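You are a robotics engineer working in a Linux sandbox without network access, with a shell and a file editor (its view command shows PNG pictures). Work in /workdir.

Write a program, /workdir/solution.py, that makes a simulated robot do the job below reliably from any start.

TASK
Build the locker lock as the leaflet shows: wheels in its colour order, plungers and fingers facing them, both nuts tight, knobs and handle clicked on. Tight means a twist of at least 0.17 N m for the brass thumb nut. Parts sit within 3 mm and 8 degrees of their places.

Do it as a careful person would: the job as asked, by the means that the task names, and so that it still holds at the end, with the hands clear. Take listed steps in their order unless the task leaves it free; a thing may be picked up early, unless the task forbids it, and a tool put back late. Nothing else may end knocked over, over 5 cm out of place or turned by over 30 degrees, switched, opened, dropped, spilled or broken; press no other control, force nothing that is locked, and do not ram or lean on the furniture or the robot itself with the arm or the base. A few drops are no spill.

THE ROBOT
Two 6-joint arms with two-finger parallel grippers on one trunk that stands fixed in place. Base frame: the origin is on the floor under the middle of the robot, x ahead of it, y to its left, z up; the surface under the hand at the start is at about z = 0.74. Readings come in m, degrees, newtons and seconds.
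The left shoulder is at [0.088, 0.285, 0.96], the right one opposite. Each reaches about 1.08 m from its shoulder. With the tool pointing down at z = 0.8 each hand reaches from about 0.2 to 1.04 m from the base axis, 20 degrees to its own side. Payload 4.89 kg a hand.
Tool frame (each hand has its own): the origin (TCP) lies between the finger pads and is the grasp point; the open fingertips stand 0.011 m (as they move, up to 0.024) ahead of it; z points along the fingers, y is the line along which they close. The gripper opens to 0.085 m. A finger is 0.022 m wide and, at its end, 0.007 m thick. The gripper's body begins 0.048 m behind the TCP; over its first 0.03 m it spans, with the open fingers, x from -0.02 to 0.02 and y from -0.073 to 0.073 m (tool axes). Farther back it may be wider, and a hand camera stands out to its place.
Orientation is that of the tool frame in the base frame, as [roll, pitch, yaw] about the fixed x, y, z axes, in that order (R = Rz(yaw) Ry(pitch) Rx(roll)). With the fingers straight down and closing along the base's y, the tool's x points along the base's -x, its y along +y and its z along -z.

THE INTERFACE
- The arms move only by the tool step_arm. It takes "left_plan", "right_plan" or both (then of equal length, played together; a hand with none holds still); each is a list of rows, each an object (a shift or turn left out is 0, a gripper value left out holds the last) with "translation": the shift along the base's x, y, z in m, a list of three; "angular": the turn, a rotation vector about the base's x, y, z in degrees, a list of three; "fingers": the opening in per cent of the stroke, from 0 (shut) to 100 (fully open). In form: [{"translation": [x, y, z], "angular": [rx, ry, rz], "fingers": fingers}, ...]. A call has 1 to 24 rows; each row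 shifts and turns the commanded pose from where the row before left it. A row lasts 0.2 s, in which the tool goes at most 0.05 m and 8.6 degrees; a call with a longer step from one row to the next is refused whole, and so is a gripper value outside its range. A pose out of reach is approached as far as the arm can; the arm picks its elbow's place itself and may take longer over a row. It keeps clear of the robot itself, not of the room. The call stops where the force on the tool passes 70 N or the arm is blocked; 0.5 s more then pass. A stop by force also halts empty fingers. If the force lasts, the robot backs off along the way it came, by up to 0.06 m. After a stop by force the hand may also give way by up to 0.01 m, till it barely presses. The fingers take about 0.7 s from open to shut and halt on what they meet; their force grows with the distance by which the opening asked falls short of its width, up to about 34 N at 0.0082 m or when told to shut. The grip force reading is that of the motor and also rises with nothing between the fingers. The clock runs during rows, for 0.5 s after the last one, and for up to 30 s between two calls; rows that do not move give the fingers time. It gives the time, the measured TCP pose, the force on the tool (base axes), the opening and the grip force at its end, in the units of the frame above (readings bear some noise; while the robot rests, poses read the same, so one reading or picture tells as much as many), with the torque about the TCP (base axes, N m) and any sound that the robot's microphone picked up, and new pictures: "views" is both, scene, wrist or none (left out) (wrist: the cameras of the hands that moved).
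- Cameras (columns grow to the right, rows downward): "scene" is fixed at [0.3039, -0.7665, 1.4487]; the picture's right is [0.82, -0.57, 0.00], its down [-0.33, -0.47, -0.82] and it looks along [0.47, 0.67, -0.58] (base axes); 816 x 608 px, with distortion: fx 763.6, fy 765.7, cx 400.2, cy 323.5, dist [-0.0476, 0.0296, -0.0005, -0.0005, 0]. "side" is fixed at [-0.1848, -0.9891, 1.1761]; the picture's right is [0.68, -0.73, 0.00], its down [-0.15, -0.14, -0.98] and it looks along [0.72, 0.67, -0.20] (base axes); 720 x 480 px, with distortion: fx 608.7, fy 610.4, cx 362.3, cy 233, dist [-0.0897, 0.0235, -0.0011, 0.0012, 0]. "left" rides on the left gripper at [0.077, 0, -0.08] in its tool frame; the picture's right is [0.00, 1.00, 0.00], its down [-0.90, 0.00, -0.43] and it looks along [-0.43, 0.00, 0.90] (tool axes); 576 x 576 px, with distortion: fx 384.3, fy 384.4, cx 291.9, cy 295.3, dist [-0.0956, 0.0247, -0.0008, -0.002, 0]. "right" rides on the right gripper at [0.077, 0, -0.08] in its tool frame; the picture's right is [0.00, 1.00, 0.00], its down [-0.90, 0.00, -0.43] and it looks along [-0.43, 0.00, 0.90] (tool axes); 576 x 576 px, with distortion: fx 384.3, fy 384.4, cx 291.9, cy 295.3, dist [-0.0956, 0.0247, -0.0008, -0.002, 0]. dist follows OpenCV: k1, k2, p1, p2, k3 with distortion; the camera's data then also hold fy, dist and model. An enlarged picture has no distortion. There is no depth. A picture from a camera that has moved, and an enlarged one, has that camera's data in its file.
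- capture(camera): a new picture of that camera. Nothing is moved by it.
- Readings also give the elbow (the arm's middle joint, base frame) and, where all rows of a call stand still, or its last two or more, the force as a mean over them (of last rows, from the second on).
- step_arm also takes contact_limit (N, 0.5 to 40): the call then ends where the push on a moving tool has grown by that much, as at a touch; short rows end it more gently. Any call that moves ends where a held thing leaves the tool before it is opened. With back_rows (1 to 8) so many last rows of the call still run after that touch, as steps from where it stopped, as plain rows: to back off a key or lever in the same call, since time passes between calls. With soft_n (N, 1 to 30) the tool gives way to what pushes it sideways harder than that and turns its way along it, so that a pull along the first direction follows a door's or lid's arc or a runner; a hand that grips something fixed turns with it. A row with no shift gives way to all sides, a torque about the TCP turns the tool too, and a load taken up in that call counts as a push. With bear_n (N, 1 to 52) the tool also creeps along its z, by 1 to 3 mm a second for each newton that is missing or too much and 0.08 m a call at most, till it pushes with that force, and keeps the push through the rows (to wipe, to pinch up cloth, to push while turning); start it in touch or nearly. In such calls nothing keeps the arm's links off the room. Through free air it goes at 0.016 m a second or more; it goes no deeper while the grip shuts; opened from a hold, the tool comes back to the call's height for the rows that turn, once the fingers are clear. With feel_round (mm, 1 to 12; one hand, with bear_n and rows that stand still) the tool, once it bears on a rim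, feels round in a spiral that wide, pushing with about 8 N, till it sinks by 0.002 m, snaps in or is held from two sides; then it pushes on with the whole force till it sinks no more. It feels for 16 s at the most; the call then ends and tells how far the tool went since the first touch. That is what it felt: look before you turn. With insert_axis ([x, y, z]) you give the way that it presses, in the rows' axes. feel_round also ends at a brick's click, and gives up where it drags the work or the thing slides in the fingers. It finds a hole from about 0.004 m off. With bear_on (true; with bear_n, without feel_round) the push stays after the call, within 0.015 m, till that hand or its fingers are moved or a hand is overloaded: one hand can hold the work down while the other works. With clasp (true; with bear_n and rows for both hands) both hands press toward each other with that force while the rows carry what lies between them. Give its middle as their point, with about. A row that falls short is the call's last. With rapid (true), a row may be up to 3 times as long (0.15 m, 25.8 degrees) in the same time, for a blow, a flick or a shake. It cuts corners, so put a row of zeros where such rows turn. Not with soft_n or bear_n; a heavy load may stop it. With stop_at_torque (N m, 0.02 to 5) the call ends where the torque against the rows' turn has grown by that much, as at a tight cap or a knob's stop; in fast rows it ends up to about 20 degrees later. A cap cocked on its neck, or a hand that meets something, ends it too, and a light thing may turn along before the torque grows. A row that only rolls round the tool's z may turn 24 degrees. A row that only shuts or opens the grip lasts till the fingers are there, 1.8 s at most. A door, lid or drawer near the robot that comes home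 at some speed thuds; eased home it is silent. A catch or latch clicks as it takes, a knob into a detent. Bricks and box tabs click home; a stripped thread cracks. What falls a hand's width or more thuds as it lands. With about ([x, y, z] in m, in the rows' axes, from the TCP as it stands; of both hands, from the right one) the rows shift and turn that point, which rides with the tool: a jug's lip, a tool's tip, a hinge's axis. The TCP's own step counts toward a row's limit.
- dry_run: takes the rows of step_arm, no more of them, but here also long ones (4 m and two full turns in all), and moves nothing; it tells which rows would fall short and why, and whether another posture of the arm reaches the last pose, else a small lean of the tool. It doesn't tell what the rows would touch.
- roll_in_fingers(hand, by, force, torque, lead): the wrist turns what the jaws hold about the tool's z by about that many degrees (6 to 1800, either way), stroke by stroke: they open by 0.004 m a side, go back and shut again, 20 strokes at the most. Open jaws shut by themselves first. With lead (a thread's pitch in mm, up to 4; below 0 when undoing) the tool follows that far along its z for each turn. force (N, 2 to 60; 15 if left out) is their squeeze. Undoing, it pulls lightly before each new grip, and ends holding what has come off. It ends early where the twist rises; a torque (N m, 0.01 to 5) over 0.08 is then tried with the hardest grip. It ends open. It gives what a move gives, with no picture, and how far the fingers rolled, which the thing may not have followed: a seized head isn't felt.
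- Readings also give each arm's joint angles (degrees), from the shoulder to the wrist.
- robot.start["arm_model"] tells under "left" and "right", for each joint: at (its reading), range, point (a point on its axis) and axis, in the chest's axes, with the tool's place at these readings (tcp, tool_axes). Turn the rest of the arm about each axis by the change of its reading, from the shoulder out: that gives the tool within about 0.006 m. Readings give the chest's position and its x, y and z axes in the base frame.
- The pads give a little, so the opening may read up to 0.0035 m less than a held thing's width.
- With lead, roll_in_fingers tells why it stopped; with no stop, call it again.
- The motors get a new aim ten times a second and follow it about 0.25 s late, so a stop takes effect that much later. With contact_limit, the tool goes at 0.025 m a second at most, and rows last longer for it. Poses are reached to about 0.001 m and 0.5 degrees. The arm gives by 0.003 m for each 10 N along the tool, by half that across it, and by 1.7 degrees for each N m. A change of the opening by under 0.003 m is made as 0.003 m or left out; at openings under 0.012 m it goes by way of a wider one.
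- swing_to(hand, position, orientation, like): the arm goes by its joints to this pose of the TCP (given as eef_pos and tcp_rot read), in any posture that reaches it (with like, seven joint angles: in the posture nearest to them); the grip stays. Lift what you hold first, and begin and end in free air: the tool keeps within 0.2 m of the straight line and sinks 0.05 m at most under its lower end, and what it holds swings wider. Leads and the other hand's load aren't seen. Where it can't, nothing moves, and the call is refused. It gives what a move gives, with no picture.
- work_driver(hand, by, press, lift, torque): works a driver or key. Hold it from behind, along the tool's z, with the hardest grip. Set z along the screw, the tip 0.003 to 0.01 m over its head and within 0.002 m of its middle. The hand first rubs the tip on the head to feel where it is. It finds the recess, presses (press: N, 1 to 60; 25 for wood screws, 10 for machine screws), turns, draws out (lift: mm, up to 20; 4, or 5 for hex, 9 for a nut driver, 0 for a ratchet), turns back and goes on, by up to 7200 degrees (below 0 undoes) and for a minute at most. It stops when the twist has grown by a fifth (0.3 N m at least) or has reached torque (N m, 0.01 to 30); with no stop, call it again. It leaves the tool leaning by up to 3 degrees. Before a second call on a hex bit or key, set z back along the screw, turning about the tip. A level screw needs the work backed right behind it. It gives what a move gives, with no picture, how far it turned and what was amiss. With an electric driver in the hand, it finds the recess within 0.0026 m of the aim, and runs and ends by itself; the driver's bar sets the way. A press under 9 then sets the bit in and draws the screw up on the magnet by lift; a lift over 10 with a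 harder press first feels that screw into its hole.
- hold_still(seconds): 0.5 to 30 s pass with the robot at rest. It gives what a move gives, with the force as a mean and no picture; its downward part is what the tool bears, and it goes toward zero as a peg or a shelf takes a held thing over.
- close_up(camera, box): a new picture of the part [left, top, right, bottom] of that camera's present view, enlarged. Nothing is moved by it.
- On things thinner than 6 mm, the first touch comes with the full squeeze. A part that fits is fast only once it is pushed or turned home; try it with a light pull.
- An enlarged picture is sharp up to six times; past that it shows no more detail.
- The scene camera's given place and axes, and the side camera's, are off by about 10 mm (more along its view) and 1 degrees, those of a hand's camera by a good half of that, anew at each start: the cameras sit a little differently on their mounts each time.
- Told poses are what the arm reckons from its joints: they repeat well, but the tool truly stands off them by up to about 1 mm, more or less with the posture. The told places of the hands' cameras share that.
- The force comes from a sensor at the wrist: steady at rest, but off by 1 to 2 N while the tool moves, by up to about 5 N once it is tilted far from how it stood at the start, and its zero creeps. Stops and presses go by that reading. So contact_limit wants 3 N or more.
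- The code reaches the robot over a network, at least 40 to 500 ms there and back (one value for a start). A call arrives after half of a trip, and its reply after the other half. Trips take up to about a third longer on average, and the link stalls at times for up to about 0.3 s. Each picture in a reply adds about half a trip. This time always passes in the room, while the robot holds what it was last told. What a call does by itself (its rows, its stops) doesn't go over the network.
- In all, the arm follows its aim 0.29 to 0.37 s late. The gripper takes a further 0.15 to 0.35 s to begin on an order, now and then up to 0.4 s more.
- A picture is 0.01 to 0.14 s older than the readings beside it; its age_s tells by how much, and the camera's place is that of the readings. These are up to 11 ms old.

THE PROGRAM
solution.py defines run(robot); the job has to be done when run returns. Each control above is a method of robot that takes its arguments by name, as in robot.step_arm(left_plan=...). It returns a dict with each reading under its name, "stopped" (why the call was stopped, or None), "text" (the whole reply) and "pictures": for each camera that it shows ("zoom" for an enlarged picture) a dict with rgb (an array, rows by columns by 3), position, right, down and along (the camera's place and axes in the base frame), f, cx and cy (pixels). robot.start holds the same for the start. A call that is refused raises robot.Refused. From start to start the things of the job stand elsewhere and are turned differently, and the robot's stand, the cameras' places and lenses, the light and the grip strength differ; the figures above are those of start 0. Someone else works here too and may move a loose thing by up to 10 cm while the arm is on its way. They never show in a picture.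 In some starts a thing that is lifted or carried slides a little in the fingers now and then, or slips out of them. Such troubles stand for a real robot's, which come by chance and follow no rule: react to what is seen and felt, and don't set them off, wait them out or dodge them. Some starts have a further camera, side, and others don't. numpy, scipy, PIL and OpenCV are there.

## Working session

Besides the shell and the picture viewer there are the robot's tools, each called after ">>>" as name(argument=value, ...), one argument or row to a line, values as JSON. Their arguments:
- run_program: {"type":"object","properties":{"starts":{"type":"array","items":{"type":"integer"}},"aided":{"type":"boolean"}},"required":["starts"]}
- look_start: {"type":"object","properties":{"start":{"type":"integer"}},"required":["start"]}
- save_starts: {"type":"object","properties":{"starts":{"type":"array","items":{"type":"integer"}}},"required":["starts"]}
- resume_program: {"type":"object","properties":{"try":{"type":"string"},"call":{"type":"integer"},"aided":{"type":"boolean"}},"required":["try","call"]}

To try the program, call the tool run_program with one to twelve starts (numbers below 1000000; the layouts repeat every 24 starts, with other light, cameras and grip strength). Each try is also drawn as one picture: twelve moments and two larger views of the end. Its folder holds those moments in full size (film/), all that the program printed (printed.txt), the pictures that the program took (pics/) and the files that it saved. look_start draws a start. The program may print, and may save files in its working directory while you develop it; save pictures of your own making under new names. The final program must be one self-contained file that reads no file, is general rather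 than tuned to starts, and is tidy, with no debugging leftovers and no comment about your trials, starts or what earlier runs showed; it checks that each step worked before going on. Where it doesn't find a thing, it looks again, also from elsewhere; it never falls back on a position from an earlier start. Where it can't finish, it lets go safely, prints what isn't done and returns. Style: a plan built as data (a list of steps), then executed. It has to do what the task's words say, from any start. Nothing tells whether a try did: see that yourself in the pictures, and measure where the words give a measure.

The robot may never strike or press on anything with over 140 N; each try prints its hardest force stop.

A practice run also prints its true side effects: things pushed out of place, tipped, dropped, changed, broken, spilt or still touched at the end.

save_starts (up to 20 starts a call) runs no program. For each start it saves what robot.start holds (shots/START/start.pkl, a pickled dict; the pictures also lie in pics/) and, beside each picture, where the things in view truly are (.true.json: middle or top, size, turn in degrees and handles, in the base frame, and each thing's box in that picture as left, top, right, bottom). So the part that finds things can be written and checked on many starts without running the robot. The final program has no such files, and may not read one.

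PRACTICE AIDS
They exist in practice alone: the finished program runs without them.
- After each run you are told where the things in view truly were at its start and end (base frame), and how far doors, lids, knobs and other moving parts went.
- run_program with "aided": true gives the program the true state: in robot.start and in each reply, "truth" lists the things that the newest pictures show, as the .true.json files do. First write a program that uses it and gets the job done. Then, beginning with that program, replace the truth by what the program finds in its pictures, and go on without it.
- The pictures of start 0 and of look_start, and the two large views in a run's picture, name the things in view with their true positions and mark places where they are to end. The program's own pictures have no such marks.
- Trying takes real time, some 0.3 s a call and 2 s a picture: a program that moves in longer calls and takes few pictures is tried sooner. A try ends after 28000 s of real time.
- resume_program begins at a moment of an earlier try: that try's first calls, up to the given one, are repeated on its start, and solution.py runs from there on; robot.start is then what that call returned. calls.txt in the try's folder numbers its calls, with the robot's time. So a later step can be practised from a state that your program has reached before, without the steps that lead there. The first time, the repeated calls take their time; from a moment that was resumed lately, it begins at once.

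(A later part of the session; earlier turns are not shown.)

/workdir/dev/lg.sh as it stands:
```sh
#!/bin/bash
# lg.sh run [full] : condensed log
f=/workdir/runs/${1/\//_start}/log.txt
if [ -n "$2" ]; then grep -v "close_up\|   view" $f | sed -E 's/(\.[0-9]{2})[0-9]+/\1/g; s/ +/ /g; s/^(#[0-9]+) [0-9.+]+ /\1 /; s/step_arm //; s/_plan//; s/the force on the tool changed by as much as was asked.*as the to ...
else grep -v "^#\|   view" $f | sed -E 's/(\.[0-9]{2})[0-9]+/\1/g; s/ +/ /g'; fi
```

>>> run_program(
  starts=[108,109,110,111,112,113,114,115,116,117,118,119],
)

```text
start 108: the program ran to its end; ended at 1383 s after 508 calls; force stops 0; side effects: none; picture: runs/020_start108/film.png
truly, at the start (base frame, m): white collar middle [0.701, 0.033, 0.744], turned 120.0 degrees; red code wheel middle [0.746, 0.346, 0.755], turned 39.0 degrees; green click spring middle [0.984, 0.397, 0.749], turned 115.0 degrees; white collar middle [0.954, 0.196, 0.744], turned -25.0 degrees; yellow code wheel middle [0.682, 0.246, 0.755], turned -52.0 degrees; green click spring middle [0.674, 0.389, 0.749], turned -19.0 degrees; white collar middle [1.041, 0.259, 0.744], turned 130.0 degrees; blue code wheel middle [0.654, 0.445, 0.755], turned 129.0 degrees; green click spring middle [0.779, 0.449, 0.749], turned 130.0 degrees; brass fence bar middle [0.883, 0.379, 0.747], turned -105.0 degrees; steel latch cam middle [0.646, 0.124, 0.76], turned 95.0 degrees; orange spacer middle [0.667, 0.077, 0.75], turned 144.0 degrees; orange spacer middle [0.721, -0.27, 0.75], turned -17.0 degrees; teal lock cover middle [0.988, -0.055, 0.757], turned -88.0 degrees; black number knob middle [0.659, -0.314, 0.75], turned 93.0 degrees; black number knob middle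 [0.741, -0.092, 0.75], turned 37.0 degrees
truly, at the end (base frame, m): white collar middle [0.85, 0.177, 0.766], turned 105.0 degrees; red code wheel middle [0.85, 0.177, 0.786], turned -90.0 degrees; green click spring middle [0.88, 0.053, 0.771], turned -90.0 degrees; white collar middle [0.85, 0.116, 0.766], turned -39.0 degrees; yellow code wheel middle [0.85, 0.115, 0.786], turned -90.0 degrees; green click spring middle [0.881, 0.178, 0.771], turned -90.0 degrees; white collar middle [0.85, 0.053, 0.766], turned -142.0 degrees; blue code wheel middle [0.85, 0.053, 0.786], turned -88.0 degrees; green click spring middle [0.881, 0.115, 0.771], turned -90.0 degrees; brass fence bar middle [0.819, 0.115, 0.769], turned -90.0 degrees; steel latch cam middle [0.875, -0.012, 0.782], turned -91.0 degrees; orange spacer middle [0.85, 0.227, 0.772], turned 158.0 degrees; orange spacer middle [0.85, -0.068, 0.772], turned -10.0 degrees; teal lock cover middle [0.85, 0.079, 0.785], turned -90.0 degrees; black number knob middle [0.85, 0.053, 0.8], turned -92.0 degrees; black number knob middle [0.85, 0.177, 0.8], turned -87.0 degrees

start 109: the program ran to its end; ended at 1357 s after 567 calls; force stops 0; side effects: none; picture: runs/020_start109/film.png
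truly, at the start (base frame, m): white collar middle [0.874, 0.221, 0.744], turned 167.0 degrees; red code wheel middle [0.94, 0.218, 0.755], turned 101.0 degrees; green click spring middle [0.974, 0.159, 0.749], turned -143.0 degrees; white collar middle [0.703, 0.098, 0.744], turned -178.0 degrees; yellow code wheel middle [0.735, 0.424, 0.755], turned 131.0 degrees; green click spring middle [0.926, 0.446, 0.749], turned -97.0 degrees; white collar middle [0.935, 0.353, 0.744], turned 17.0 degrees; blue code wheel middle [0.709, 0.155, 0.755], turned 58.0 degrees; green click spring middle [0.968, 0.46, 0.749], turned 101.0 degrees; brass fence bar middle [1.021, 0.37, 0.747], turned -99.0 degrees; steel latch cam middle [0.633, -0.02, 0.76], turned -95.0 degrees; orange spacer middle [0.742, -0.116, 0.75], turned 24.0 degrees; orange spacer middle [0.765, -0.281, 0.75], turned 118.0 degrees; teal lock cover middle [0.976, -0.197, 0.757], turned -89.0 degrees; black number knob middle [1.094, -0.273, 0.75], turned 81.0 degrees; black number knob middle [0.562, -0.219, 0.75], turned -22.0 degrees
truly, at the end (base frame, m): white collar middle [0.85, 0.078, 0.766], turned 151.0 degrees; red code wheel middle [0.85, 0.078, 0.786], turned -90.0 degrees; green click spring middle [0.881, 0.078, 0.771], turned -90.0 degrees; white collar middle [0.85, 0.016, 0.766], turned -174.0 degrees; yellow code wheel middle [0.85, 0.016, 0.786], turned -91.0 degrees; green click spring middle [0.88, -0.047, 0.771], turned -90.0 degrees; white collar middle [0.85, -0.046, 0.766], turned 134.0 degrees; blue code wheel middle [0.85, -0.046, 0.786], turned -90.0 degrees; green click spring middle [0.881, 0.016, 0.771], turned -90.0 degrees; brass fence bar middle [0.82, 0.016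, 0.769], turned -90.0 degrees; steel latch cam middle [0.875, -0.112, 0.782], turned -90.0 degrees; orange spacer middle [0.849, 0.128, 0.772], turned 52.0 degrees; orange spacer middle [0.849, -0.168, 0.772], turned 127.0 degrees; teal lock cover middle [0.851, -0.02, 0.785], turned -90.0 degrees; black number knob middle [0.85, -0.046, 0.8], turned -91.0 degrees; black number knob middle [0.85, 0.016, 0.8], turned -89.0 degrees

start 110: the program ran to its end; ended at 1344 s after 502 calls; force stops 0; side effects: none; picture: runs/020_start110/film.png
truly, at the start (base frame, m): white collar middle [0.591, 0.323, 0.744], turned -53.0 degrees; red code wheel middle [0.692, 0.16, 0.755], turned 180.0 degrees; green click spring middle [0.967, 0.125, 0.749], turned -99.0 degrees; white collar middle [0.642, -0.012, 0.744], turned 141.0 degrees; yellow code wheel middle [0.875, 0.453, 0.755], turned -87.0 degrees; green click spring middle [0.715, 0.112, 0.749], turned -157.0 degrees; white collar middle [0.751, 0.5, 0.744], turned -131.0 degrees; blue code wheel middle [0.766, 0.407, 0.755], turned 29.0 degrees; green click spring middle [1.011, 0.096, 0.749], turned -65.0 degrees; brass fence bar middle [0.948, 0.312, 0.747], turned 75.0 degrees; steel latch cam middle [0.619, -0.343, 0.76], turned 74.0 degrees; orange spacer middle [0.692, -0.455, 0.75], turned -97.0 degrees; orange spacer middle [0.754, -0.296, 0.75], turned -26.0 degrees; teal lock cover middle [0.986, -0.18, 0.757], turned -87.0 degrees; black number knob middle [0.732, -0.21, 0.75], turned -58.0 degrees; black number knob middle [0.7, -0.021, 0.75], turned -141.0 degrees
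truly, at the end (base frame, m): white collar middle [0.851, 0.066, 0.766], turned -68.0 degrees; red code wheel middle [0.85, 0.128, 0.786], turned -90.0 degrees; green click spring middle [0.881, 0.066, 0.771], turned -91.0 degrees; white collar middle [0.85, 0.128, 0.766], turned 155.0 degrees; yellow code wheel middle [0.85, 0.066, 0.786], turned -90.0 degrees; green click spring middle [0.88, 0.128, 0.771], turned -90.0 degrees; white collar middle [0.85, 0.004, 0.766], turned 111.0 degrees; blue code wheel middle [0.85, 0.004, 0.786], turned -89.0 degrees; green click spring middle [0.881, 0.004, 0.771], turned -90.0 degrees; brass fence bar middle [0.819, 0.065, 0.769], turned -90.0 degrees; steel latch cam middle [0.874, -0.062, 0.782], turned -90.0 degrees; orange spacer middle [0.85, -0.118, 0.772], turned -65.0 degrees; orange spacer middle [0.851, 0.178, 0.772], turned -142.0 degrees; teal lock cover middle [0.85, 0.029, 0.785], turned -90.0 degrees; black number knob middle [0.85, 0.066, 0.8], turned -91.0 degrees; black number knob middle [0.85, 0.128, 0.8], turned -91.0 degrees

start 111: the program ran to its end; ended at 1290 s after 494 calls; force stops 0; side effects: none; picture: runs/020_start111/film.png
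truly, at the start (base frame, m): white collar middle [0.988, 0.069, 0.744], turned -154.0 degrees; red code wheel middle [0.815, 0.488, 0.755], turned -105.0 degrees; green click spring middle [0.836, 0.411, 0.749], turned -41.0 degrees; white collar middle [0.808, 0.34, 0.744], turned -155.0 degrees; yellow code wheel middle [0.946, 0.311, 0.755], turned 70.0 degrees; green click spring middle [0.962, 0.227, 0.749], turned 39.0 degrees; white collar middle [0.948, 0.178, 0.744], turned -64.0 degrees; blue code wheel middle [0.66, 0.231, 0.755], turned -169.0 degrees; green click spring middle [0.827, 0.24, 0.749], turned -165.0 degrees; brass fence bar middle [1.004, 0.379, 0.747], turned -90.0 degrees; steel latch cam middle [0.754, -0.185, 0.76], turned -77.0 degrees; orange spacer middle [0.607, -0.098, 0.75], turned 0.0 degrees; orange spacer middle [0.662, -0.403, 0.75], turned 171.0 degrees; teal lock cover middle [0.981, -0.132, 0.757], turned -98.0 degrees; black number knob middle [0.89, -0.381, 0.75], turned -32.0 degrees; black number knob middle [0.828, -0.327, 0.75], turned 150.0 degrees
truly, at the end (base frame, m): white collar middle [0.85, 0.004, 0.766], turned -51.0 degrees; red code wheel middle [0.85, 0.128, 0.786], turned -90.0 degrees; green click spring middle [0.881, 0.065, 0.771], turned -90.0 degrees; white collar middle [0.85, 0.127, 0.766], turned -171.0 degrees; yellow code wheel middle [0.85, 0.066, 0.786], turned -90.0 degrees; green click spring middle [0.881, 0.004, 0.771], turned -91.0 degrees; white collar middle [0.851, 0.066, 0.766], turned -80.0 degrees; blue code wheel middle [0.85, 0.004, 0.786], turned -91.0 degrees; green click spring middle [0.881, 0.127, 0.771], turned -90.0 degrees; brass fence bar middle [0.819, 0.066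, 0.769], turned -90.0 degrees; steel latch cam middle [0.874, -0.062, 0.782], turned -90.0 degrees; orange spacer middle [0.85, 0.178, 0.772], turned 14.0 degrees; orange spacer middle [0.849, -0.118, 0.772], turned -158.0 degrees; teal lock cover middle [0.849, 0.029, 0.785], turned -90.0 degrees; black number knob middle [0.85, 0.004, 0.8], turned -90.0 degrees; black number knob middle [0.85, 0.066, 0.8], turned -93.0 degrees

start 112: the program ran to its end; ended at 1135 s after 459 calls; force stops 0; side effects: none; picture: runs/020_start112/film.png
truly, at the start (base frame, m): white collar middle [1.031, 0.135, 0.744], turned 128.0 degrees; red code wheel middle [0.662, 0.211, 0.755], turned -90.0 degrees; green click spring middle [0.628, 0.126, 0.749], turned -122.0 degrees; white collar middle [0.747, -0.021, 0.744], turned 20.0 degrees; yellow code wheel middle [0.947, 0.343, 0.755], turned 78.0 degrees; green click spring middle [0.924, 0.24, 0.749], turned 11.0 degrees; white collar middle [1.028, 0.185, 0.744], turned -57.0 degrees; blue code wheel middle [1.0, 0.06, 0.755], turned -174.0 degrees; green click spring middle [0.847, 0.325, 0.749], turned -20.0 degrees; brass fence bar middle [1.057, 0.425, 0.747], turned 13.0 degrees; steel latch cam middle [0.71, 0.118, 0.76], turned 32.0 degrees; orange spacer middle [0.887, -0.203, 0.75], turned -127.0 degrees; orange spacer middle [0.799, -0.303, 0.75], turned -139.0 degrees; teal lock cover middle [0.994, -0.168, 0.757], turned -89.0 degrees; black number knob middle [0.827, -0.191, 0.75], turned 74.0 degrees; black number knob middle [0.916, -0.298, 0.75], turned 149.0 degrees
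truly, at the end (base frame, m): white collar middle [0.85, 0.003, 0.766], turned -128.0 degrees; red code wheel middle [0.85, 0.128, 0.786], turned -90.0 degrees; green click spring middle [0.881, 0.066, 0.771], turned -90.0 degrees; white collar middle [0.85, 0.128, 0.766], turned 35.0 degrees; yellow code wheel middle [0.85, 0.066, 0.786], turned -90.0 degrees; green click spring middle [0.881, 0.127, 0.771], turned -89.0 degrees; white collar middle [0.85, 0.066, 0.766], turned 37.0 degrees; blue code wheel middle [0.85, 0.004, 0.786], turned -89.0 degrees; green click spring middle [0.881, 0.004, 0.771], turned -90.0 degrees; brass fence bar middle [0.819, 0.065, 0.769], turned -90.0 degrees; steel latch cam middle [0.875, -0.062, 0.782], turned -90.0 degrees; orange spacer middle [0.85, 0.177, 0.772], turned 172.0 degrees; orange spacer middle [0.85, -0.118, 0.772], turned -124.0 degrees; teal lock cover middle [0.85, 0.03, 0.785], turned -90.0 degrees; black number knob middle [0.85, 0.004, 0.8], turned -89.0 degrees; black number knob middle [0.85, 0.066, 0.8], turned -93.0 degrees

start 113: the program ran to its end; ended at 1500 s after 655 calls; force stops 0; side effects: none; picture: runs/020_start113/film.png
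truly, at the start (base frame, m): white collar middle [0.677, 0.177, 0.744], turned -120.0 degrees; red code wheel middle [0.881, 0.316, 0.755], turned -96.0 degrees; green click spring middle [0.681, 0.112, 0.749], turned 155.0 degrees; white collar middle [0.623, 0.371, 0.744], turned -60.0 degrees; yellow code wheel middle [1.029, 0.164, 0.755], turned 72.0 degrees; green click spring middle [1.01, 0.303, 0.749], turned -152.0 degrees; white collar middle [1.105, 0.43, 0.744], turned 169.0 degrees; blue code wheel middle [0.952, 0.186, 0.755], turned -102.0 degrees; green click spring middle [0.699, 0.302, 0.749], turned 81.0 degrees; brass fence bar middle [0.827, 0.555, 0.747], turned 96.0 degrees; steel latch cam middle [0.863, -0.273, 0.76], turned -52.0 degrees; orange spacer middle [0.917, -0.343, 0.75], turned 112.0 degrees; orange spacer middle [0.708, 0.015, 0.75], turned -96.0 degrees; teal lock cover middle [0.997, -0.136, 0.757], turned -90.0 degrees; black number knob middle [0.679, -0.099, 0.75], turned 72.0 degrees; black number knob middle [0.644, -0.247, 0.75], turned -55.0 degrees
truly, at the end (base frame, m): white collar middle [0.85, 0.178, 0.766], turned -138.0 degrees; red code wheel middle [0.85, 0.178, 0.786], turned -89.0 degrees; green click spring middle [0.88, 0.178, 0.771], turned -90.0 degrees; white collar middle [0.85, 0.116, 0.766], turned -89.0 degrees; yellow code wheel middle [0.85, 0.116, 0.786], turned -90.0 degrees; green click spring middle [0.88, 0.054, 0.771], turned -90.0 degrees; white collar middle [0.85, 0.054, 0.766], turned -84.0 degrees; blue code wheel middle [0.85, 0.054, 0.786], turned -87.0 degrees; green click spring middle [0.88, 0.116, 0.771], turned -90.0 degrees; brass fence bar middle [0.819, 0.116, 0.769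], turned -90.0 degrees; steel latch cam middle [0.875, -0.012, 0.782], turned -89.0 degrees; orange spacer middle [0.85, 0.228, 0.772], turned 54.0 degrees; orange spacer middle [0.849, -0.068, 0.772], turned -97.0 degrees; teal lock cover middle [0.85, 0.079, 0.785], turned -90.0 degrees; black number knob middle [0.85, 0.178, 0.8], turned -93.0 degrees; black number knob middle [0.85, 0.116, 0.8], turned -87.0 degrees

start 114: the program ran to its end; ended at 1538 s after 554 calls; force stops 0; side effects: none; picture: runs/020_start114/film.png
truly, at the start (base frame, m): white collar middle [0.861, 0.249, 0.744], turned 146.0 degrees; red code wheel middle [0.88, 0.332, 0.755], turned 144.0 degrees; green click spring middle [0.981, 0.097, 0.749], turned 24.0 degrees; white collar middle [0.823, 0.425, 0.744], turned 113.0 degrees; yellow code wheel middle [0.675, 0.061, 0.755], turned -123.0 degrees; green click spring middle [0.645, 0.43, 0.749], turned 160.0 degrees; white collar middle [0.987, 0.422, 0.744], turned -45.0 degrees; blue code wheel middle [0.823, 0.479, 0.755], turned 27.0 degrees; green click spring middle [0.859, 0.386, 0.749], turned -7.0 degrees; brass fence bar middle [1.093, 0.342, 0.747], turned -168.0 degrees; steel latch cam middle [0.673, -0.037, 0.76], turned 12.0 degrees; orange spacer middle [0.695, -0.434, 0.75], turned -57.0 degrees; orange spacer middle [0.87, -0.24, 0.75], turned 83.0 degrees; teal lock cover middle [0.968, -0.15, 0.757], turned -100.0 degrees; black number knob middle [1.075, -0.249, 0.75], turned -76.0 degrees; black number knob middle [0.836, -0.394, 0.75], turned -67.0 degrees
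truly, at the end (base frame, m): white collar middle [0.85, 0.128, 0.766], turned 131.0 degrees; red code wheel middle [0.85, 0.128, 0.786], turned -91.0 degrees; green click spring middle [0.881, 0.004, 0.771], turned -90.0 degrees; white collar middle [0.85, 0.066, 0.766], turned 84.0 degrees; yellow code wheel middle [0.85, 0.066, 0.786], turned -90.0 degrees; green click spring middle [0.881, 0.066, 0.771], turned -90.0 degrees; white collar middle [0.85, 0.004, 0.766], turned -75.0 degrees; blue code wheel middle [0.85, 0.004, 0.786], turned -89.0 degrees; green click spring middle [0.88, 0.128, 0.771], turned -90.0 degrees; brass fence bar middle [0.819, 0.066, 0.769], turned -90.0 degrees; steel latch cam middle [0.874, -0.062, 0.782], turned -91.0 degrees; orange spacer middle [0.85, -0.118, 0.772], turned -27.0 degrees; orange spacer middle [0.85, 0.178, 0.772], turned 7.0 degrees; teal lock cover middle [0.849, 0.03, 0.785], turned -90.0 degrees; black number knob middle [0.85, 0.004, 0.8], turned -90.0 degrees; black number knob middle [0.85, 0.066, 0.8], turned -91.0 degrees

start 115: the program ran to its end; ended at 1246 s after 477 calls; force stops 0; side effects: none; picture: runs/020_start115/film.png
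truly, at the start (base frame, m): white collar middle [0.75, 0.34, 0.744], turned -176.0 degrees; red code wheel middle [0.719, 0.535, 0.755], turned -59.0 degrees; green click spring middle [0.807, 0.33, 0.749], turned -139.0 degrees; white collar middle [1.012, 0.33, 0.744], turned -167.0 degrees; yellow code wheel middle [0.678, 0.247, 0.755], turned 149.0 degrees; green click spring middle [0.836, 0.449, 0.749], turned -147.0 degrees; white collar middle [0.736, 0.131, 0.744], turned 6.0 degrees; blue code wheel middle [0.803, 0.572, 0.755], turned -3.0 degrees; green click spring middle [0.675, 0.364, 0.749], turned -70.0 degrees; brass fence bar middle [0.949, 0.376, 0.747], turned 85.0 degrees; steel latch cam middle [0.653, 0.085, 0.76], turned 62.0 degrees; orange spacer middle [0.902, -0.381, 0.75], turned 93.0 degrees; orange spacer middle [0.817, -0.339, 0.75], turned -59.0 degrees; teal lock cover middle [0.992, -0.12, 0.757], turned -89.0 degrees; black number knob middle [0.919, -0.247, 0.75], turned 167.0 degrees; black number knob middle [0.736, -0.017, 0.75], turned 170.0 degrees
truly, at the end (base frame, m): white collar middle [0.85, 0.116, 0.766], turned 169.0 degrees; red code wheel middle [0.85, 0.177, 0.786], turned -90.0 degrees; green click spring middle [0.88, 0.177, 0.771], turned -90.0 degrees; white collar middle [0.849, 0.054, 0.766], turned 73.0 degrees; yellow code wheel middle [0.85, 0.116, 0.786], turned -90.0 degrees; green click spring middle [0.881, 0.054, 0.771], turned -90.0 degrees; white collar middle [0.85, 0.177, 0.766], turned 7.0 degrees; blue code wheel middle [0.85, 0.054, 0.786], turned -90.0 degrees; green click spring middle [0.88, 0.115, 0.771], turned -90.0 degrees; brass fence bar middle [0.82, 0.116, 0.769],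 turned -90.0 degrees; steel latch cam middle [0.875, -0.012, 0.782], turned -89.0 degrees; orange spacer middle [0.85, -0.068, 0.772], turned 108.0 degrees; orange spacer middle [0.85, 0.227, 0.772], turned -124.0 degrees; teal lock cover middle [0.85, 0.08, 0.785], turned -90.0 degrees; black number knob middle [0.85, 0.116, 0.8], turned -90.0 degrees; black number knob middle [0.85, 0.177, 0.8], turned -90.0 degrees

start 116: the program ran to its end; ended at 1460 s after 568 calls; force stops 0; side effects: none; picture: runs/020_start116/film.png
truly, at the start (base frame, m): white collar middle [0.965, 0.067, 0.744], turned -154.0 degrees; red code wheel middle [1.076, 0.374, 0.755], turned -124.0 degrees; green click spring middle [0.682, 0.094, 0.749], turned -4.0 degrees; white collar middle [0.771, 0.368, 0.744], turned 14.0 degrees; yellow code wheel middle [0.762, 0.235, 0.755], turned 156.0 degrees; green click spring middle [0.869, 0.429, 0.749], turned -145.0 degrees; white collar middle [0.851, 0.289, 0.744], turned 38.0 degrees; blue code wheel middle [0.754, -0.034, 0.755], turned -83.0 degrees; green click spring middle [0.923, 0.345, 0.749], turned 125.0 degrees; brass fence bar middle [1.021, 0.108, 0.747], turned -89.0 degrees; steel latch cam middle [0.841, -0.463, 0.76], turned -99.0 degrees; orange spacer middle [1.063, -0.236, 0.75], turned -80.0 degrees; orange spacer middle [0.663, -0.193, 0.75], turned -127.0 degrees; teal lock cover middle [0.974, -0.18, 0.757], turned -92.0 degrees; black number knob middle [0.637, -0.239, 0.75], turned -162.0 degrees; black number knob middle [0.827, -0.165, 0.75], turned -55.0 degrees
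truly, at the end (base frame, m): white collar middle [0.85, 0.004, 0.766], turned 127.0 degrees; red code wheel middle [0.85, 0.128, 0.786], turned -90.0 degrees; green click spring middle [0.881, 0.127, 0.771], turned -90.0 degrees; white collar middle [0.85, 0.066, 0.766], turned -1.0 degrees; yellow code wheel middle [0.85, 0.065, 0.786], turned -90.0 degrees; green click spring middle [0.881, 0.066, 0.771], turned -90.0 degrees; white collar middle [0.85, 0.128, 0.766], turned 22.0 degrees; blue code wheel middle [0.85, 0.004, 0.786], turned -91.0 degrees; green click spring middle [0.881, 0.004, 0.771], turned -90.0 degrees; brass fence bar middle [0.819, 0.065, 0.769], turned -90.0 degrees; steel latch cam middle [0.875, -0.062, 0.782], turned -89.0 degrees; orange spacer middle [0.849, -0.118, 0.772], turned 25.0 degrees; orange spacer middle [0.85, 0.178, 0.772], turned -113.0 degrees; teal lock cover middle [0.85, 0.029, 0.785], turned -90.0 degrees; black number knob middle [0.85, 0.065, 0.8], turned -91.0 degrees; black number knob middle [0.85, 0.004, 0.8], turned -93.0 degrees

start 117: the program ran to its end; ended at 4645 s after 1030 calls; force stops 0; side effects: none; picture: runs/020_start117/film.png
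truly, at the start (base frame, m): white collar middle [0.645, 0.116, 0.744], turned -163.0 degrees; red code wheel middle [0.841, 0.348, 0.755], turned -172.0 degrees; green click spring middle [0.978, 0.135, 0.749], turned 140.0 degrees; white collar middle [0.959, -0.032, 0.744], turned 1.0 degrees; yellow code wheel middle [1.01, 0.31, 0.755], turned -163.0 degrees; green click spring middle [0.733, -0.055, 0.749], turned 91.0 degrees; white collar middle [0.801, 0.208, 0.744], turned 62.0 degrees; blue code wheel middle [0.736, 0.097, 0.755], turned 157.0 degrees; green click spring middle [0.705, 0.198, 0.749], turned 141.0 degrees; brass fence bar middle [0.634, 0.303, 0.747], turned -45.0 degrees; steel latch cam middle [0.922, -0.455, 0.76], turned -49.0 degrees; orange spacer middle [0.722, -0.457, 0.75], turned -64.0 degrees; orange spacer middle [0.856, -0.244, 0.75], turned 84.0 degrees; teal lock cover middle [0.973, -0.238, 0.757], turned -98.0 degrees; black number knob middle [0.592, -0.358, 0.75], turned 40.0 degrees; black number knob middle [0.727, -0.289, 0.75], turned 158.0 degrees
truly, at the end (base frame, m): white collar middle [0.85, 0.016, 0.766], turned -170.0 degrees; red code wheel middle [0.85, 0.078, 0.786], turned -90.0 degrees; green click spring middle [0.88, -0.047, 0.771], turned -90.0 degrees; white collar middle [0.849, -0.046, 0.766], turned -142.0 degrees; yellow code wheel middle [0.85, 0.016, 0.786], turned -90.0 degrees; green click spring middle [0.88, 0.015, 0.771], turned -90.0 degrees; white collar middle [0.85, 0.078, 0.766], turned 54.0 degrees; blue code wheel middle [0.85, -0.046, 0.786], turned -90.0 degrees; green click spring middle [0.88, 0.077, 0.771], turned -90.0 degrees; brass fence bar middle [0.819, 0.015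, 0.769], turned -90.0 degrees; steel latch cam middle [0.874, -0.112, 0.782], turned -90.0 degrees; orange spacer middle [0.85, -0.168, 0.772], turned -65.0 degrees; orange spacer middle [0.85, 0.128, 0.772], turned -22.0 degrees; teal lock cover middle [0.85, -0.021, 0.785], turned -90.0 degrees; black number knob middle [0.592, -0.358, 0.75], turned 40.0 degrees; black number knob middle [0.727, -0.289, 0.75], turned 158.0 degrees

start 118: the program ran to its end; ended at 80 s after 32 calls; force stops 0; side effects: none; picture: runs/020_start118/film.png
truly, at the start (base frame, m): white collar middle [0.829, 0.333, 0.744], turned -75.0 degrees; red code wheel middle [0.753, 0.354, 0.755], turned 6.0 degrees; green click spring middle [0.644, 0.146, 0.749], turned -75.0 degrees; white collar middle [0.665, 0.052, 0.744], turned -152.0 degrees; yellow code wheel middle [0.953, 0.201, 0.755], turned -109.0 degrees; green click spring middle [0.698, 0.189, 0.749], turned 29.0 degrees; white collar middle [0.985, 0.134, 0.744], turned -53.0 degrees; blue code wheel middle [0.991, -0.065, 0.755], turned -115.0 degrees; green click spring middle [0.749, 0.076, 0.749], turned -33.0 degrees; brass fence bar middle [1.018, 0.356, 0.747], turned 95.0 degrees; steel latch cam middle [0.805, -0.301, 0.76], turned 110.0 degrees; orange spacer middle [0.709, -0.168, 0.75], turned 180.0 degrees; orange spacer middle [0.601, -0.345, 0.75], turned -172.0 degrees; teal lock cover middle [1.0, -0.289, 0.757], turned -95.0 degrees; black number knob middle [0.825, -0.36, 0.75], turned 153.0 degrees; black number knob middle [0.731, -0.096, 0.75], turned -75.0 degrees
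truly, at the end (base frame, m): white collar middle [0.829, 0.333, 0.744], turned -75.0 degrees; red code wheel middle [0.753, 0.354, 0.755], turned 6.0 degrees; green click spring middle [0.644, 0.146, 0.749], turned -75.0 degrees; white collar middle [0.665, 0.052, 0.744], turned -152.0 degrees; yellow code wheel middle [0.953, 0.201, 0.755], turned -109.0 degrees; green click spring middle [0.698, 0.189, 0.749], turned 29.0 degrees; white collar middle [0.985, 0.134, 0.744], turned -53.0 degrees; blue code wheel middle [0.991, -0.065, 0.755], turned -115.0 degrees; green click spring middle [0.749, 0.076, 0.749], turned -33.0 degrees; brass fence bar middle [1.018, 0.356, 0.747], turned 95.0 degrees; steel latch cam middle [0.805, -0.301, 0.76], turned 110.0 degrees; orange spacer middle [0.709, -0.168, 0.75], turned 180.0 degrees; orange spacer middle [0.601, -0.345, 0.75], turned -172.0 degrees; teal lock cover middle [1.0, -0.289, 0.757], turned -95.0 degrees; black number knob middle [0.825, -0.36, 0.75], turned 153.0 degrees; black number knob middle [0.731, -0.096, 0.75], turned -75.0 degrees

start 119: the program ran to its end; ended at 1195 s after 458 calls; force stops 0; side effects: none; picture: runs/020_start119/film.png
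truly, at the start (base frame, m): white collar middle [0.763, 0.157, 0.744], turned -142.0 degrees; red code wheel middle [1.013, 0.426, 0.755], turned 120.0 degrees; green click spring middle [0.658, 0.02, 0.749], turned -75.0 degrees; white collar middle [0.666, 0.183, 0.744], turned 113.0 degrees; yellow code wheel middle [0.831, 0.298, 0.755], turned -124.0 degrees; green click spring middle [1.017, 0.374, 0.749], turned 75.0 degrees; white collar middle [0.652, 0.327, 0.744], turned 77.0 degrees; blue code wheel middle [0.889, 0.38, 0.755], turned 44.0 degrees; green click spring middle [0.627, 0.127, 0.749], turned -142.0 degrees; brass fence bar middle [0.986, 0.16, 0.747], turned 114.0 degrees; steel latch cam middle [0.707, 0.024, 0.76], turned -7.0 degrees; orange spacer middle [0.773, -0.398, 0.75], turned 135.0 degrees; orange spacer middle [0.658, -0.158, 0.75], turned 138.0 degrees; teal lock cover middle [0.995, -0.194, 0.757], turned -87.0 degrees; black number knob middle [0.755, -0.287, 0.75], turned 107.0 degrees; black number knob middle [0.755, -0.154, 0.75], turned -149.0 degrees
truly, at the end (base frame, m): white collar middle [0.85, 0.128, 0.766], turned -157.0 degrees; red code wheel middle [0.85, 0.128, 0.786], turned -88.0 degrees; green click spring middle [0.881, 0.127, 0.771], turned -90.0 degrees; white collar middle [0.85, 0.066, 0.766], turned 112.0 degrees; yellow code wheel middle [0.85, 0.066, 0.786], turned -89.0 degrees; green click spring middle [0.881, 0.004, 0.771], turned -90.0 degrees; white collar middle [0.85, 0.004, 0.766], turned 61.0 degrees; blue code wheel middle [0.85, 0.004, 0.786], turned -90.0 degrees; green click spring middle [0.88, 0.065, 0.771], turned -90.0 degrees; brass fence bar middle [0.82, 0.066, 0.769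], turned -90.0 degrees; steel latch cam middle [0.874, -0.062, 0.782], turned -91.0 degrees; orange spacer middle [0.85, -0.118, 0.772], turned 169.0 degrees; orange spacer middle [0.851, 0.177, 0.772], turned 152.0 degrees; teal lock cover middle [0.851, 0.03, 0.785], turned -90.0 degrees; black number knob middle [0.85, 0.004, 0.8], turned -93.0 degrees; black number knob middle [0.85, 0.066, 0.8], turned -92.0 degrees
```

```bash
cd /workdir; for s in 108 109 110 111 112 113 114 115 116 117 118 119; do echo "== $s"; cat runs/020_start$s/printed.txt | tail -3 | cut -c1-250; dev/lg.sh 020/$s | grep "SETBACK\|examine\|screwed\|slid" | cut -c1-160 | head -40; done; ls runs/020_start108
```

```text
== 108
 slid 0.88 [ 0.65 -0.18 0. 0. 0. 0. ]
 slid 0.77 [-0.34 -0.61 0. 0. 0. 0. ]
SETBACK the left arm did not get where it was sent
 examine blue wheel [606.58 323.67 750. ] 41 0.93 [607.28 326.68 755. ] 0.0 -177.69
 slid 0.98 [-0.86 0.02 0. 0. -0. 0.01]
SETBACK the left arm did not get where it was sent
 examine click spring [718.66 203.71 750. ] 26 0.88 [715.02 204.84 749.75] 1.20e-06 -97.04
 screwed False 5.0 4.31
 screwed False 2.5 2.51
 screwed True 0.0 1.50
SETBACK the right arm did not get where it was sent
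 examine nut [ 784.09 -350.66 750. ] 28 0.92 [ 784.82 -349.99 745.8 ] 1.47e-06 112.93
 screwed False 6.5 3.22
 screwed False 4.0 1.52
 screwed True 0.0 0.92
 slid 0.74 [ 0.02 -1.15 0. 0. 0. 0. ]
 slid 0.78 [0.65 0.86 0. 0. 0. 0. ]
== 109
SETBACK the left arm did not get where it was sent
 examine spacer [723.96 -68.06 750. ] 26 0.99 [722.63 -69.87 750.15] 0.0 0.22
 slid 0.95 [1.35 0.28 0. 0. 0. 0. ]
SETBACK the left arm did not get where it was sent
 examine collar [835.74 286.77 750. ] 23 0.96 [837.93 288.7 744.65] 0.0 -172.13
SETBACK the click spring is not as it was last seen
 slid 0.91 [ 0.27 -0.04 -4.74 -0.08 -0.01 -0.09]
 screwed False 4.5 3.18
 screwed False 1.5 1.37
 screwed True 0.0 0.77
 screwed False 4.0 2.79
 screwed False 2.5 0.49
 screwed True 0.0 0.50
== 110
 slid 0.91 [-0.34 -0.88 0. 0. 0. 0. ]
 slid 0.82 [ 0.08 -0.29 4.57 -1.11 -0.46 -0. ]
 screwed False 5.0 2.94
 screwed False 2.0 0.84
 screwed True 0.0 0.93
 screwed False 4.5 2.75
 screwed False 2.0 1.36
 screwed True 1.0 0.21
== 111
 slid 0.90 [ 0.26 1.2 -6.06 -0.34 0. -0.04]
 screwed False 4.5 3.44
 screwed False 2.0 0.25
 screwed True 0.0 0.64
 screwed False 5.0 2.95
 screwed False 2.0 0.36
 screwed True 1.5 0.46
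== 112
 screwed False 4.5 3.63
 screwed False 2.0 1.03
 screwed True 0.0 0.63
 screwed False 4.0 3.94
 screwed False 2.5 1.43
 screwed True 0.0 0.93
== 113
SETBACK the left arm did not get where it was sent
 examine spacer [667.34 218.08 750. ] 26 0.96 [666.33 217.36 750.15] 0.0 38.03
SETBACK the left arm did not get where it was sent
 examine spacer [834.29 316.12 750. ] 26 0.88 [834.15 316.65 748.93] 89.99 -15.44
 examine spacer [741.99 359.88 750. ] 26 0.95 [741.32 359.93 750.15] 1.90e-06 175.88
SETBACK the collar did not come up
 examine collar [677.75 177.93 750. ] 23 0.95 [678.48 178.37 744.65] 0.0 -64.62
 slid 0.97 [-0.85 0.16 -5.04 -0. -1.48 -0.43]
 screwed False 3.0 3.59
 screwed False 0.5 1.39
 screwed True 0.5 1.39
SETBACK the right arm did not get where it was sent
 examine nut [ 854.15 -187.84 750. ] 28 0.95 [ 854.13 -189.1 745.8 ] 0.0 0.40
 screwed False 3.5 3.35
 screwed False 1.0 1.25
 screwed True 0.0 0.76
== 114
SETBACK the left arm did not get where it was sent
 examine fence [767.12 129.29 750. ] 103 0.81 [800.43 61. 775.17] 0.0 -67.61
 examine fence [800.43 61. 775.17] 18 0.86 [800.62 60.89 775.52] 0.0 -67.60
SETBACK the fingers shut to 0 mm on the nut
 examine nut [540.3 -49.94 750. ] 28 0.97 [540.32 -49.26 745.8 ] 8.53e-07 -121.60
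 screwed False 3.0 4.31
 screwed False 0.5 3.31
 screwed True 1.0 2.61
 screwed False 4.5 3.53
 screwed False 2.0 2.04
 screwed True 1.5 1.83
== 115
SETBACK the fingers shut to 0 mm on the spacer
 examine spacer [ 882.91 -359.41 750. ] 26 0.96 [ 883.45 -360.33 750.15] 0.0 100.38
 screwed False 3.5 4.61
 screwed False 1.0 2.20
 screwed True 1.0 1.20
 screwed False 5.5 4.15
 screwed False 3.0 1.94
 screwed True 0.0 1.84
== 116
SETBACK the left arm did not get where it was sent
 examine collar [930.73 130.76 750. ] 23 0.88 [928.37 130.74 748.93] 89.99 -164.73
 examine collar [722.17 147.99 750. ] 23 0.93 [723.43 147.69 744.65] 0.0 147.64
 slid 0.91 [ 0.34 0.46 0. -0. 0. 0.73]
 screwed False 3.5 3.38
 screwed False 1.5 1.38
 screwed True 0.0 1.28
 screwed False 3.0 6.02
 screwed False 0.5 4.02
 screwed True 0.0 4.32
== 117
SETBACK the fingers shut to 0 mm on the spacer
 examine spacer [ 706.42 -393.97 750. ] 26 0.99 [ 707.51 -393.07 750.15] 0.0 -46.57
SETBACK the right arm did not get where it was sent
 examine collar [ 729.41 -101.14 750. ] 23 0.81 [ 730.08 -100.35 748.93] 89.99 32.38
SETBACK the left arm did not get where it was sent
 examine collar [ 730.51 -214.31 750. ] 23 0.96 [ 730.99 -216.86 744.65] 0.0 -145.26
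SETBACK the right arm did not get where it was sent
 examine collar [849.56 -47.72 776. ] 58 0.76 [833.64 -45.33 770.83] 89.99 -94.33
 examine collar [833.64 -45.33 770.83] 18 0.77 [833.36 -45.17 771.39] 89.99 -94.43
 examine collar [696.13 2.1 750. ] 23 0.95 [696.9 4.25 744.65] 0.0 -38.01
SETBACK the left arm did not get where it was sent
 examine red wheel [837.05 266.71 750. ] 41 0.94 [837.79 268.9 755. ] 0.0 -141.60
 slid 0.96 [-1.56 -0.1 0. -0. -0. -0.18]
 slid 0.98 [-0.17 0.03 -2.31 -0.04 0.73 0.38]
SETBACK the left arm did not get where it was sent
 examine nut [779.73 193.67 750. ] 28 0.96 [779.7 193.79 745.8 ] 1.70e-06 -171.87
 screwed False 4.0 2.89
 screwed False 1.5 0.59
 screwed True 1.5 -0.10
SETBACK the right arm did not get where it was sent
 examine nut [ 789.05 -241.89 750. ] 28 0.95 [ 789.32 -242.48 745.8 ] 0.0 -121.59
 screwed False 2.0 4.95
 screwed False 1.5 4.45
 screwed False 2.0 3.95
 screwed False 2.5 5.94
 screwed False 2.5 6.44
SETBACK a nut does not run down tight
 examine nut [ 850.08 -156.16 776. ] 58 0.95 [ 849.13 -169.09 795.14] 0.0 -134.20
 examine nut [ 718.38 -222.22 750. ] 28 0.96 [ 719.1 -223.13 745.8 ] 0.0 25.31
 screwed False 1.0 6.38
 screwed False 2.5 6.59
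 screwed False 3.0 9.59
 screwed False 3.5 9.89
 screwed False 3.5 9.89
SETBACK a nut does not run down tight
 examine nut [ 850.08 -156.16 776. ] 58 0.84 [ 848.88 -169.22 794.18] 0.0 12.60
SETBACK the right arm did not get where it was sent
 examine nut [ 826.72 -237.25 750. ] 28 0.95 [ 827.96 -236.31 745.8 ] 0.0 -34.09
 screwed False 2.5 3.92
 screwed False 2.5 6.22
== 118
SETBACK the right camera's pictures do not agree
SETBACK the right camera's pictures do not agree
SETBACK the right camera's pictures do not agree
== 119
 screwed False 4.0 4.29
 screwed False 1.5 2.18
 screwed True 0.0 2.08
 screwed False 4.5 5.27
 screwed False 2.0 2.97
 screwed True 0.0 2.77
calls.txt
film
film.png
log.txt
pics
printed.txt
s0.pkl
s1.pkl
s10.pkl
s10x.pkl
s11.pkl
s12.pkl
s13.pkl
s14.pkl
s15.pkl
s16.pkl
s16x.pkl
s17.pkl
s18.pkl
s19.pkl
s2.pkl
s20.pkl
s21.pkl
s3.pkl
s4.pkl
s5.pkl
s6.pkl
s7.pkl
s7x.pkl
s8.pkl
s9.pkl
solution.py
v
```

```bash
cd /workdir; dev/lg.sh 020/118 f | cut -c1-220; cat dev/show.py dev/common.py dev/rec.py
```

```text
#1 {left: 13} t=3.6 [370.0 309.9 999.9] [-180.0 0.0 -180.0] F[0.6 1.3 -0.7] M[-0.19 0.1 -0.01] w85.1/0.1 
#2 {right: 13} t=7.2 [728.2 49.7 1019.9] [180.0 0.0 -180.0] F[-0.4 -0.4 0.0] M[0.06 -0.07 -0.01] w85.1/0.0 
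#4 {right: 8} t=12.1 [708.8 -38.7 1000.6] [180.0 0.0 -180.0] F[0.1 0.5 -0.2] M[-0.07 0.02 0.0] w85.1/0.0 
#6 {right: 24} t=18.6 [809.7 -68.7 875.6] [-169.8 -6.1 -32.9] F[0.1 0.0 -0.3] M[0.0 -0.01 -0.01] w85.1/0.1 
#7 {right: 2} t=19.9 [809.7 -68.7 875.6] [-169.8 -6.1 -32.9] F[0.0 -0.1 -0.2] M[0.01 -0.02 -0.01] w85.1/0.0 
#9 {right: 7} t=22.9 [809.9 -68.8 875.0] [-179.6 11.9 -152.6] F[0.4 0.4 0.1] M[-0.06 0.04 -0.05] w85.1/0.0 
#11 {right: 7} t=25.8 [809.6 -69.0 875.2] [169.4 -5.5 88.2] F[0.0 0.4 0.0] M[-0.05 -0.03 -0.03] w85.1/0.0 
SETBACK the right cameras pictures do not agree
#13 {right: 17} t=34.2 [708.3 -38.7 1000.9] [179.8 0.0 179.9] F[-0.3 0.5 0.0] M[-0.07 -0.05 -0.01] w85.1/0.0 
#15 {right: 24} t=40.6 [809.7 -68.8 875.7] [-169.5 -6.2 -32.8] F[0.2 0.4 0.3] M[-0.05 0.01 -0.02] w85.1/0.0 
#16 {right: 2} t=42.0 [809.7 -68.8 875.8] [-169.5 -6.2 -32.8] F[0.1 0.5 0.4] M[-0.07 0.01 -0.03] w85.1/0.1 
#18 {right: 7} t=45.0 [809.6 -69.3 875.6] [-179.8 12.5 -152.4] F[0.6 0.6 0.1] M[-0.08 0.07 -0.04] w85.1/0.2 
#20 {right: 7} t=47.9 [809.5 -69.2 875.6] [168.7 -6.1 88.2] F[0.4 -0.2 -0.5] M[0.05 0.02 -0.01] w85.1/0.1 
SETBACK the right cameras pictures do not agree
#22 {right: 17} t=56.1 [709.0 -39.1 1000.7] [179.9 0.0 -180.0] F[0.3 0.1 -0.4] M[0.0 0.02 0.0] w85.1/0.0 
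#24 {right: 24} t=62.5 [809.1 -70.3 874.9] [-169.6 -5.8 -33.0] F[0.1 0.6 0.0] M[-0.06 0.0 -0.05] w85.1/0.0 
#25 {right: 2} t=63.9 [809.1 -70.2 874.9] [-169.6 -5.8 -33.0] F[0.0 0.7 -0.1] M[-0.08 -0.02 -0.04] w85.1/0.1 
#27 {right: 7} t=66.9 [809.5 -69.9 875.1] [179.8 11.5 -152.7] F[-0.2 0.7 -0.3] M[-0.07 -0.04 -0.04] w85.1/0.1 
#29 {right: 7} t=69.8 [809.5 -69.8 875.0] [170.2 -5.5 88.1] F[0.5 0.4 0.6] M[-0.05 0.06 -0.02] w85.1/0.0 
SETBACK the right cameras pictures do not agree
#31 {left: 6} t=75.8 [370.0 309.9 999.9] [-180.0 0.0 179.9] F[0.3 0.2 -0.2] M[-0.03 0.04 0.0] w85.1/0.1 
#32 {right: 17} t=80.3 [370.1 -309.9 999.3] [179.9 0.0 179.9] F[-0.5 0.1 -0.3] M[-0.01 -0.06 -0.01] w85.1/0.0 
Stopped because the right cameras pictures do not agree. Not done: the whole lock.
# show.py run first last [cols] [scale] | show.py run n,n,n
import sys; sys.path.insert(0,'/workdir/dev')
import pickle,cv2,numpy as np,glob
from PIL import Image
run=sys.argv[1].replace('/','_start')
ns=[]
for w in sys.argv[2].split(','):
    a=w.split('-'); ns+=list(range(int(a[0]),int(a[-1])+1))
cols=int(sys.argv[3]) if len(sys.argv)>3 else 5
sc=float(sys.argv[4]) if len(sys.argv)>4 else 0.5
ims=[]
for n in ns:
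    d=pickle.load(open('/workdir/runs/%s/v/%03d.pkl'%(run,n),'rb')); im=cv2.imdecode(d['png'],1)
    im=cv2.resize(np.clip(im*1.25,0,255).astype(np.uint8),(int(576*sc),)*2,interpolation=cv2.INTER_AREA)
    cv2.putText(im,'%d %s'%(n,d['by']),(3,14),0,0.45,(0,255,0),1); ims.append(im)
h=ims[0].shape[0]; M=np.zeros((h*((len(ims)+cols-1)//cols),h*min(cols,len(ims)),3),np.uint8)
for k,i in enumerate(ims): M[k//cols*h:(k//cols+1)*h,k%cols*h:(k%cols+1)*h]=i
Image.fromarray(M).save('/workdir/tmp/m1.png')
import sys,json,glob,os,pickle
import numpy as np, cv2
from PIL import Image
np.set_printoptions(precision=2,suppress=True,linewidth=200)
def load_src(pat='*'):
    g={'__name__':'sol'}
    import types
    m=types.ModuleType('sol'); sys.modules['sol']=m
    src=''.join(open(f).read() for f in sorted(glob.glob('/workdir/src/[a-z]_%s.py'%pat)))
    open('/workdir/tmp/_sol.py','w').write(src)
    exec(compile(src,'/workdir/tmp/_sol.py','exec'),m.__dict__)
    return m
S=load_src()
globals().update({k:v for k,v in S.__dict__.items() if not k.startswith('__')})
def pic(f):
    j=json.load(open(f[:-4]+'.json')); j['rgb']=np.array(Image.open(f).convert('RGB')); return j
def draw(view,items,img=None,step=1.0,screens=(),gain=1.3,col=(0,255,0)):
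    img=np.clip(view.rgb*gain,0,255).astype(np.uint8) if img is None else img
    for shape,at in items:
        _,uv,n=view.outline(shape,inverse(view.camera)@at,step,screens)
        for u,v in np.round(uv).astype(int): img[v,u]=col
    return img
def grid(ims,out,cols,scale=1):
    h=max(i.shape[0] for i in ims);w=max(i.shape[1] for i in ims)
    M=np.zeros((h*((len(ims)+cols-1)//cols),w*cols,3),np.uint8)
    for k,i in enumerate(ims): M[k//cols*h:k//cols*h+i.shape[0],k%cols*w:k%cols*w+i.shape[1]]=i if i.ndim==3 else i[...,None]
    if scale!=1: M=cv2.resize(M,None,fx=scale,fy=scale,interpolation=cv2.INTER_AREA)
    Image.fromarray(M).save(out)
def tri(obs):
    A=np.zeros((3,3));b=np.zeros(3)
    for v,uv in obs:
        o=v.camera[:3,3]; d=v.camera[:3,:3]@np.linalg.inv(v.k)@[uv[0],uv[1],1]; d/=np.linalg.norm(d)
        M=np.eye(3)-np.outer(d,d);A+=M;b+=M@o
    return np.linalg.solve(A,b)
def rv(run,n):
    f=glob.glob('/workdir/runs/%s/v/%03d.pkl'%(run if '_' in run else run.replace('/','_start'),n))[0]
    d=pickle.load(open(f,'rb')); v=View.__new__(View); v.__dict__.update(d)
    v.rgb=cv2.imdecode(d['png'],1); v.hand=hand_shape(d['opening']); v._slopes={}; v.accounted=np.zeros((*v.rgb.shape[:2],2),np.float32)
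    return v
def truth(s):
    return json.load(open('/workdir/shots/%d/pics/000_scene.true.json'%(s%24)))['things']

# ---- dev recorder
import pickle as _pk, time as _tm, os as _os, sys as _sys
_N=[0]
_look=Arm.look
def _rec_look(self,points=None):
    v=_look(self,points)
    _os.makedirs('v',exist_ok=True); _N[0]+=1; v.number=_N[0]
    d={k:x for k,x in v.__dict__.items() if k not in('hand','rgb','accounted')}
    d['png']=cv2.imencode('.png',v.rgb,[cv2.IMWRITE_PNG_COMPRESSION,1])[1]; d['call']=self.robot.n; d['truth']=self.robot.truth; d['opening']=self.opening; d['arm']=self.name; d['by']=_sys._getframe(1).f_code.co_name
    _pk.dump(d,open('v/%03d.pkl'%_N[0],'wb'))
    _LOG.write('   view %d by %s\n'%(_N[0],d['by']))
    return v
Arm.look=_rec_look
_LOG=open('log.txt','w',buffering=1)
class _Rec:
    def __init__(s,r): s._r=r; s.start=r.start; s.Refused=r.Refused; s.n=0; s.truth=None; s.t0=_tm.time()
    def __getattr__(s,name):
        f=getattr(s._r,name)
        def g(**kw):
            t=_tm.time(); r=f(**kw); s.n+=1; s.truth=r.get('truth') or s.truth
            hs=[h for h in('left','right') if h+'_plan' in kw or kw.get('hand')==h]
            o={k:(len(v) if 'plan' in k else v) for k,v in kw.items()}
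            _LOG.write('#%d %.0f+%.1f %s %s t=%s'%(s.n,t-s.t0,_tm.time()-t,name,o,r.get('clock')))
            for h in hs: _LOG.write(' %s %s F%s M%s w%.1f/%s'%([round(x*1000,1) for x in r[h+'_eef_pos']],r[h+'_tcp_rot'],r[h+'_ft_force'],r[h+'_moment'],1000*r[h+'_grip_width'],r[h+'_finger_force']))
            extra=[l for l in r['text'].split('\n') if not l.startswith(('left_','right_','clock','chest','left joints','right joints')) and 'times; it has' not in l]
            _LOG.write(' %s\n'%(' | '.join(extra)))
            return r
        return g
_print=print
def print(*a,**k): _print(*a,**k,file=_LOG)
np.set_printoptions(precision=2,suppress=True,linewidth=200)
_run=run
def run(robot): _run(_Rec(robot))
```

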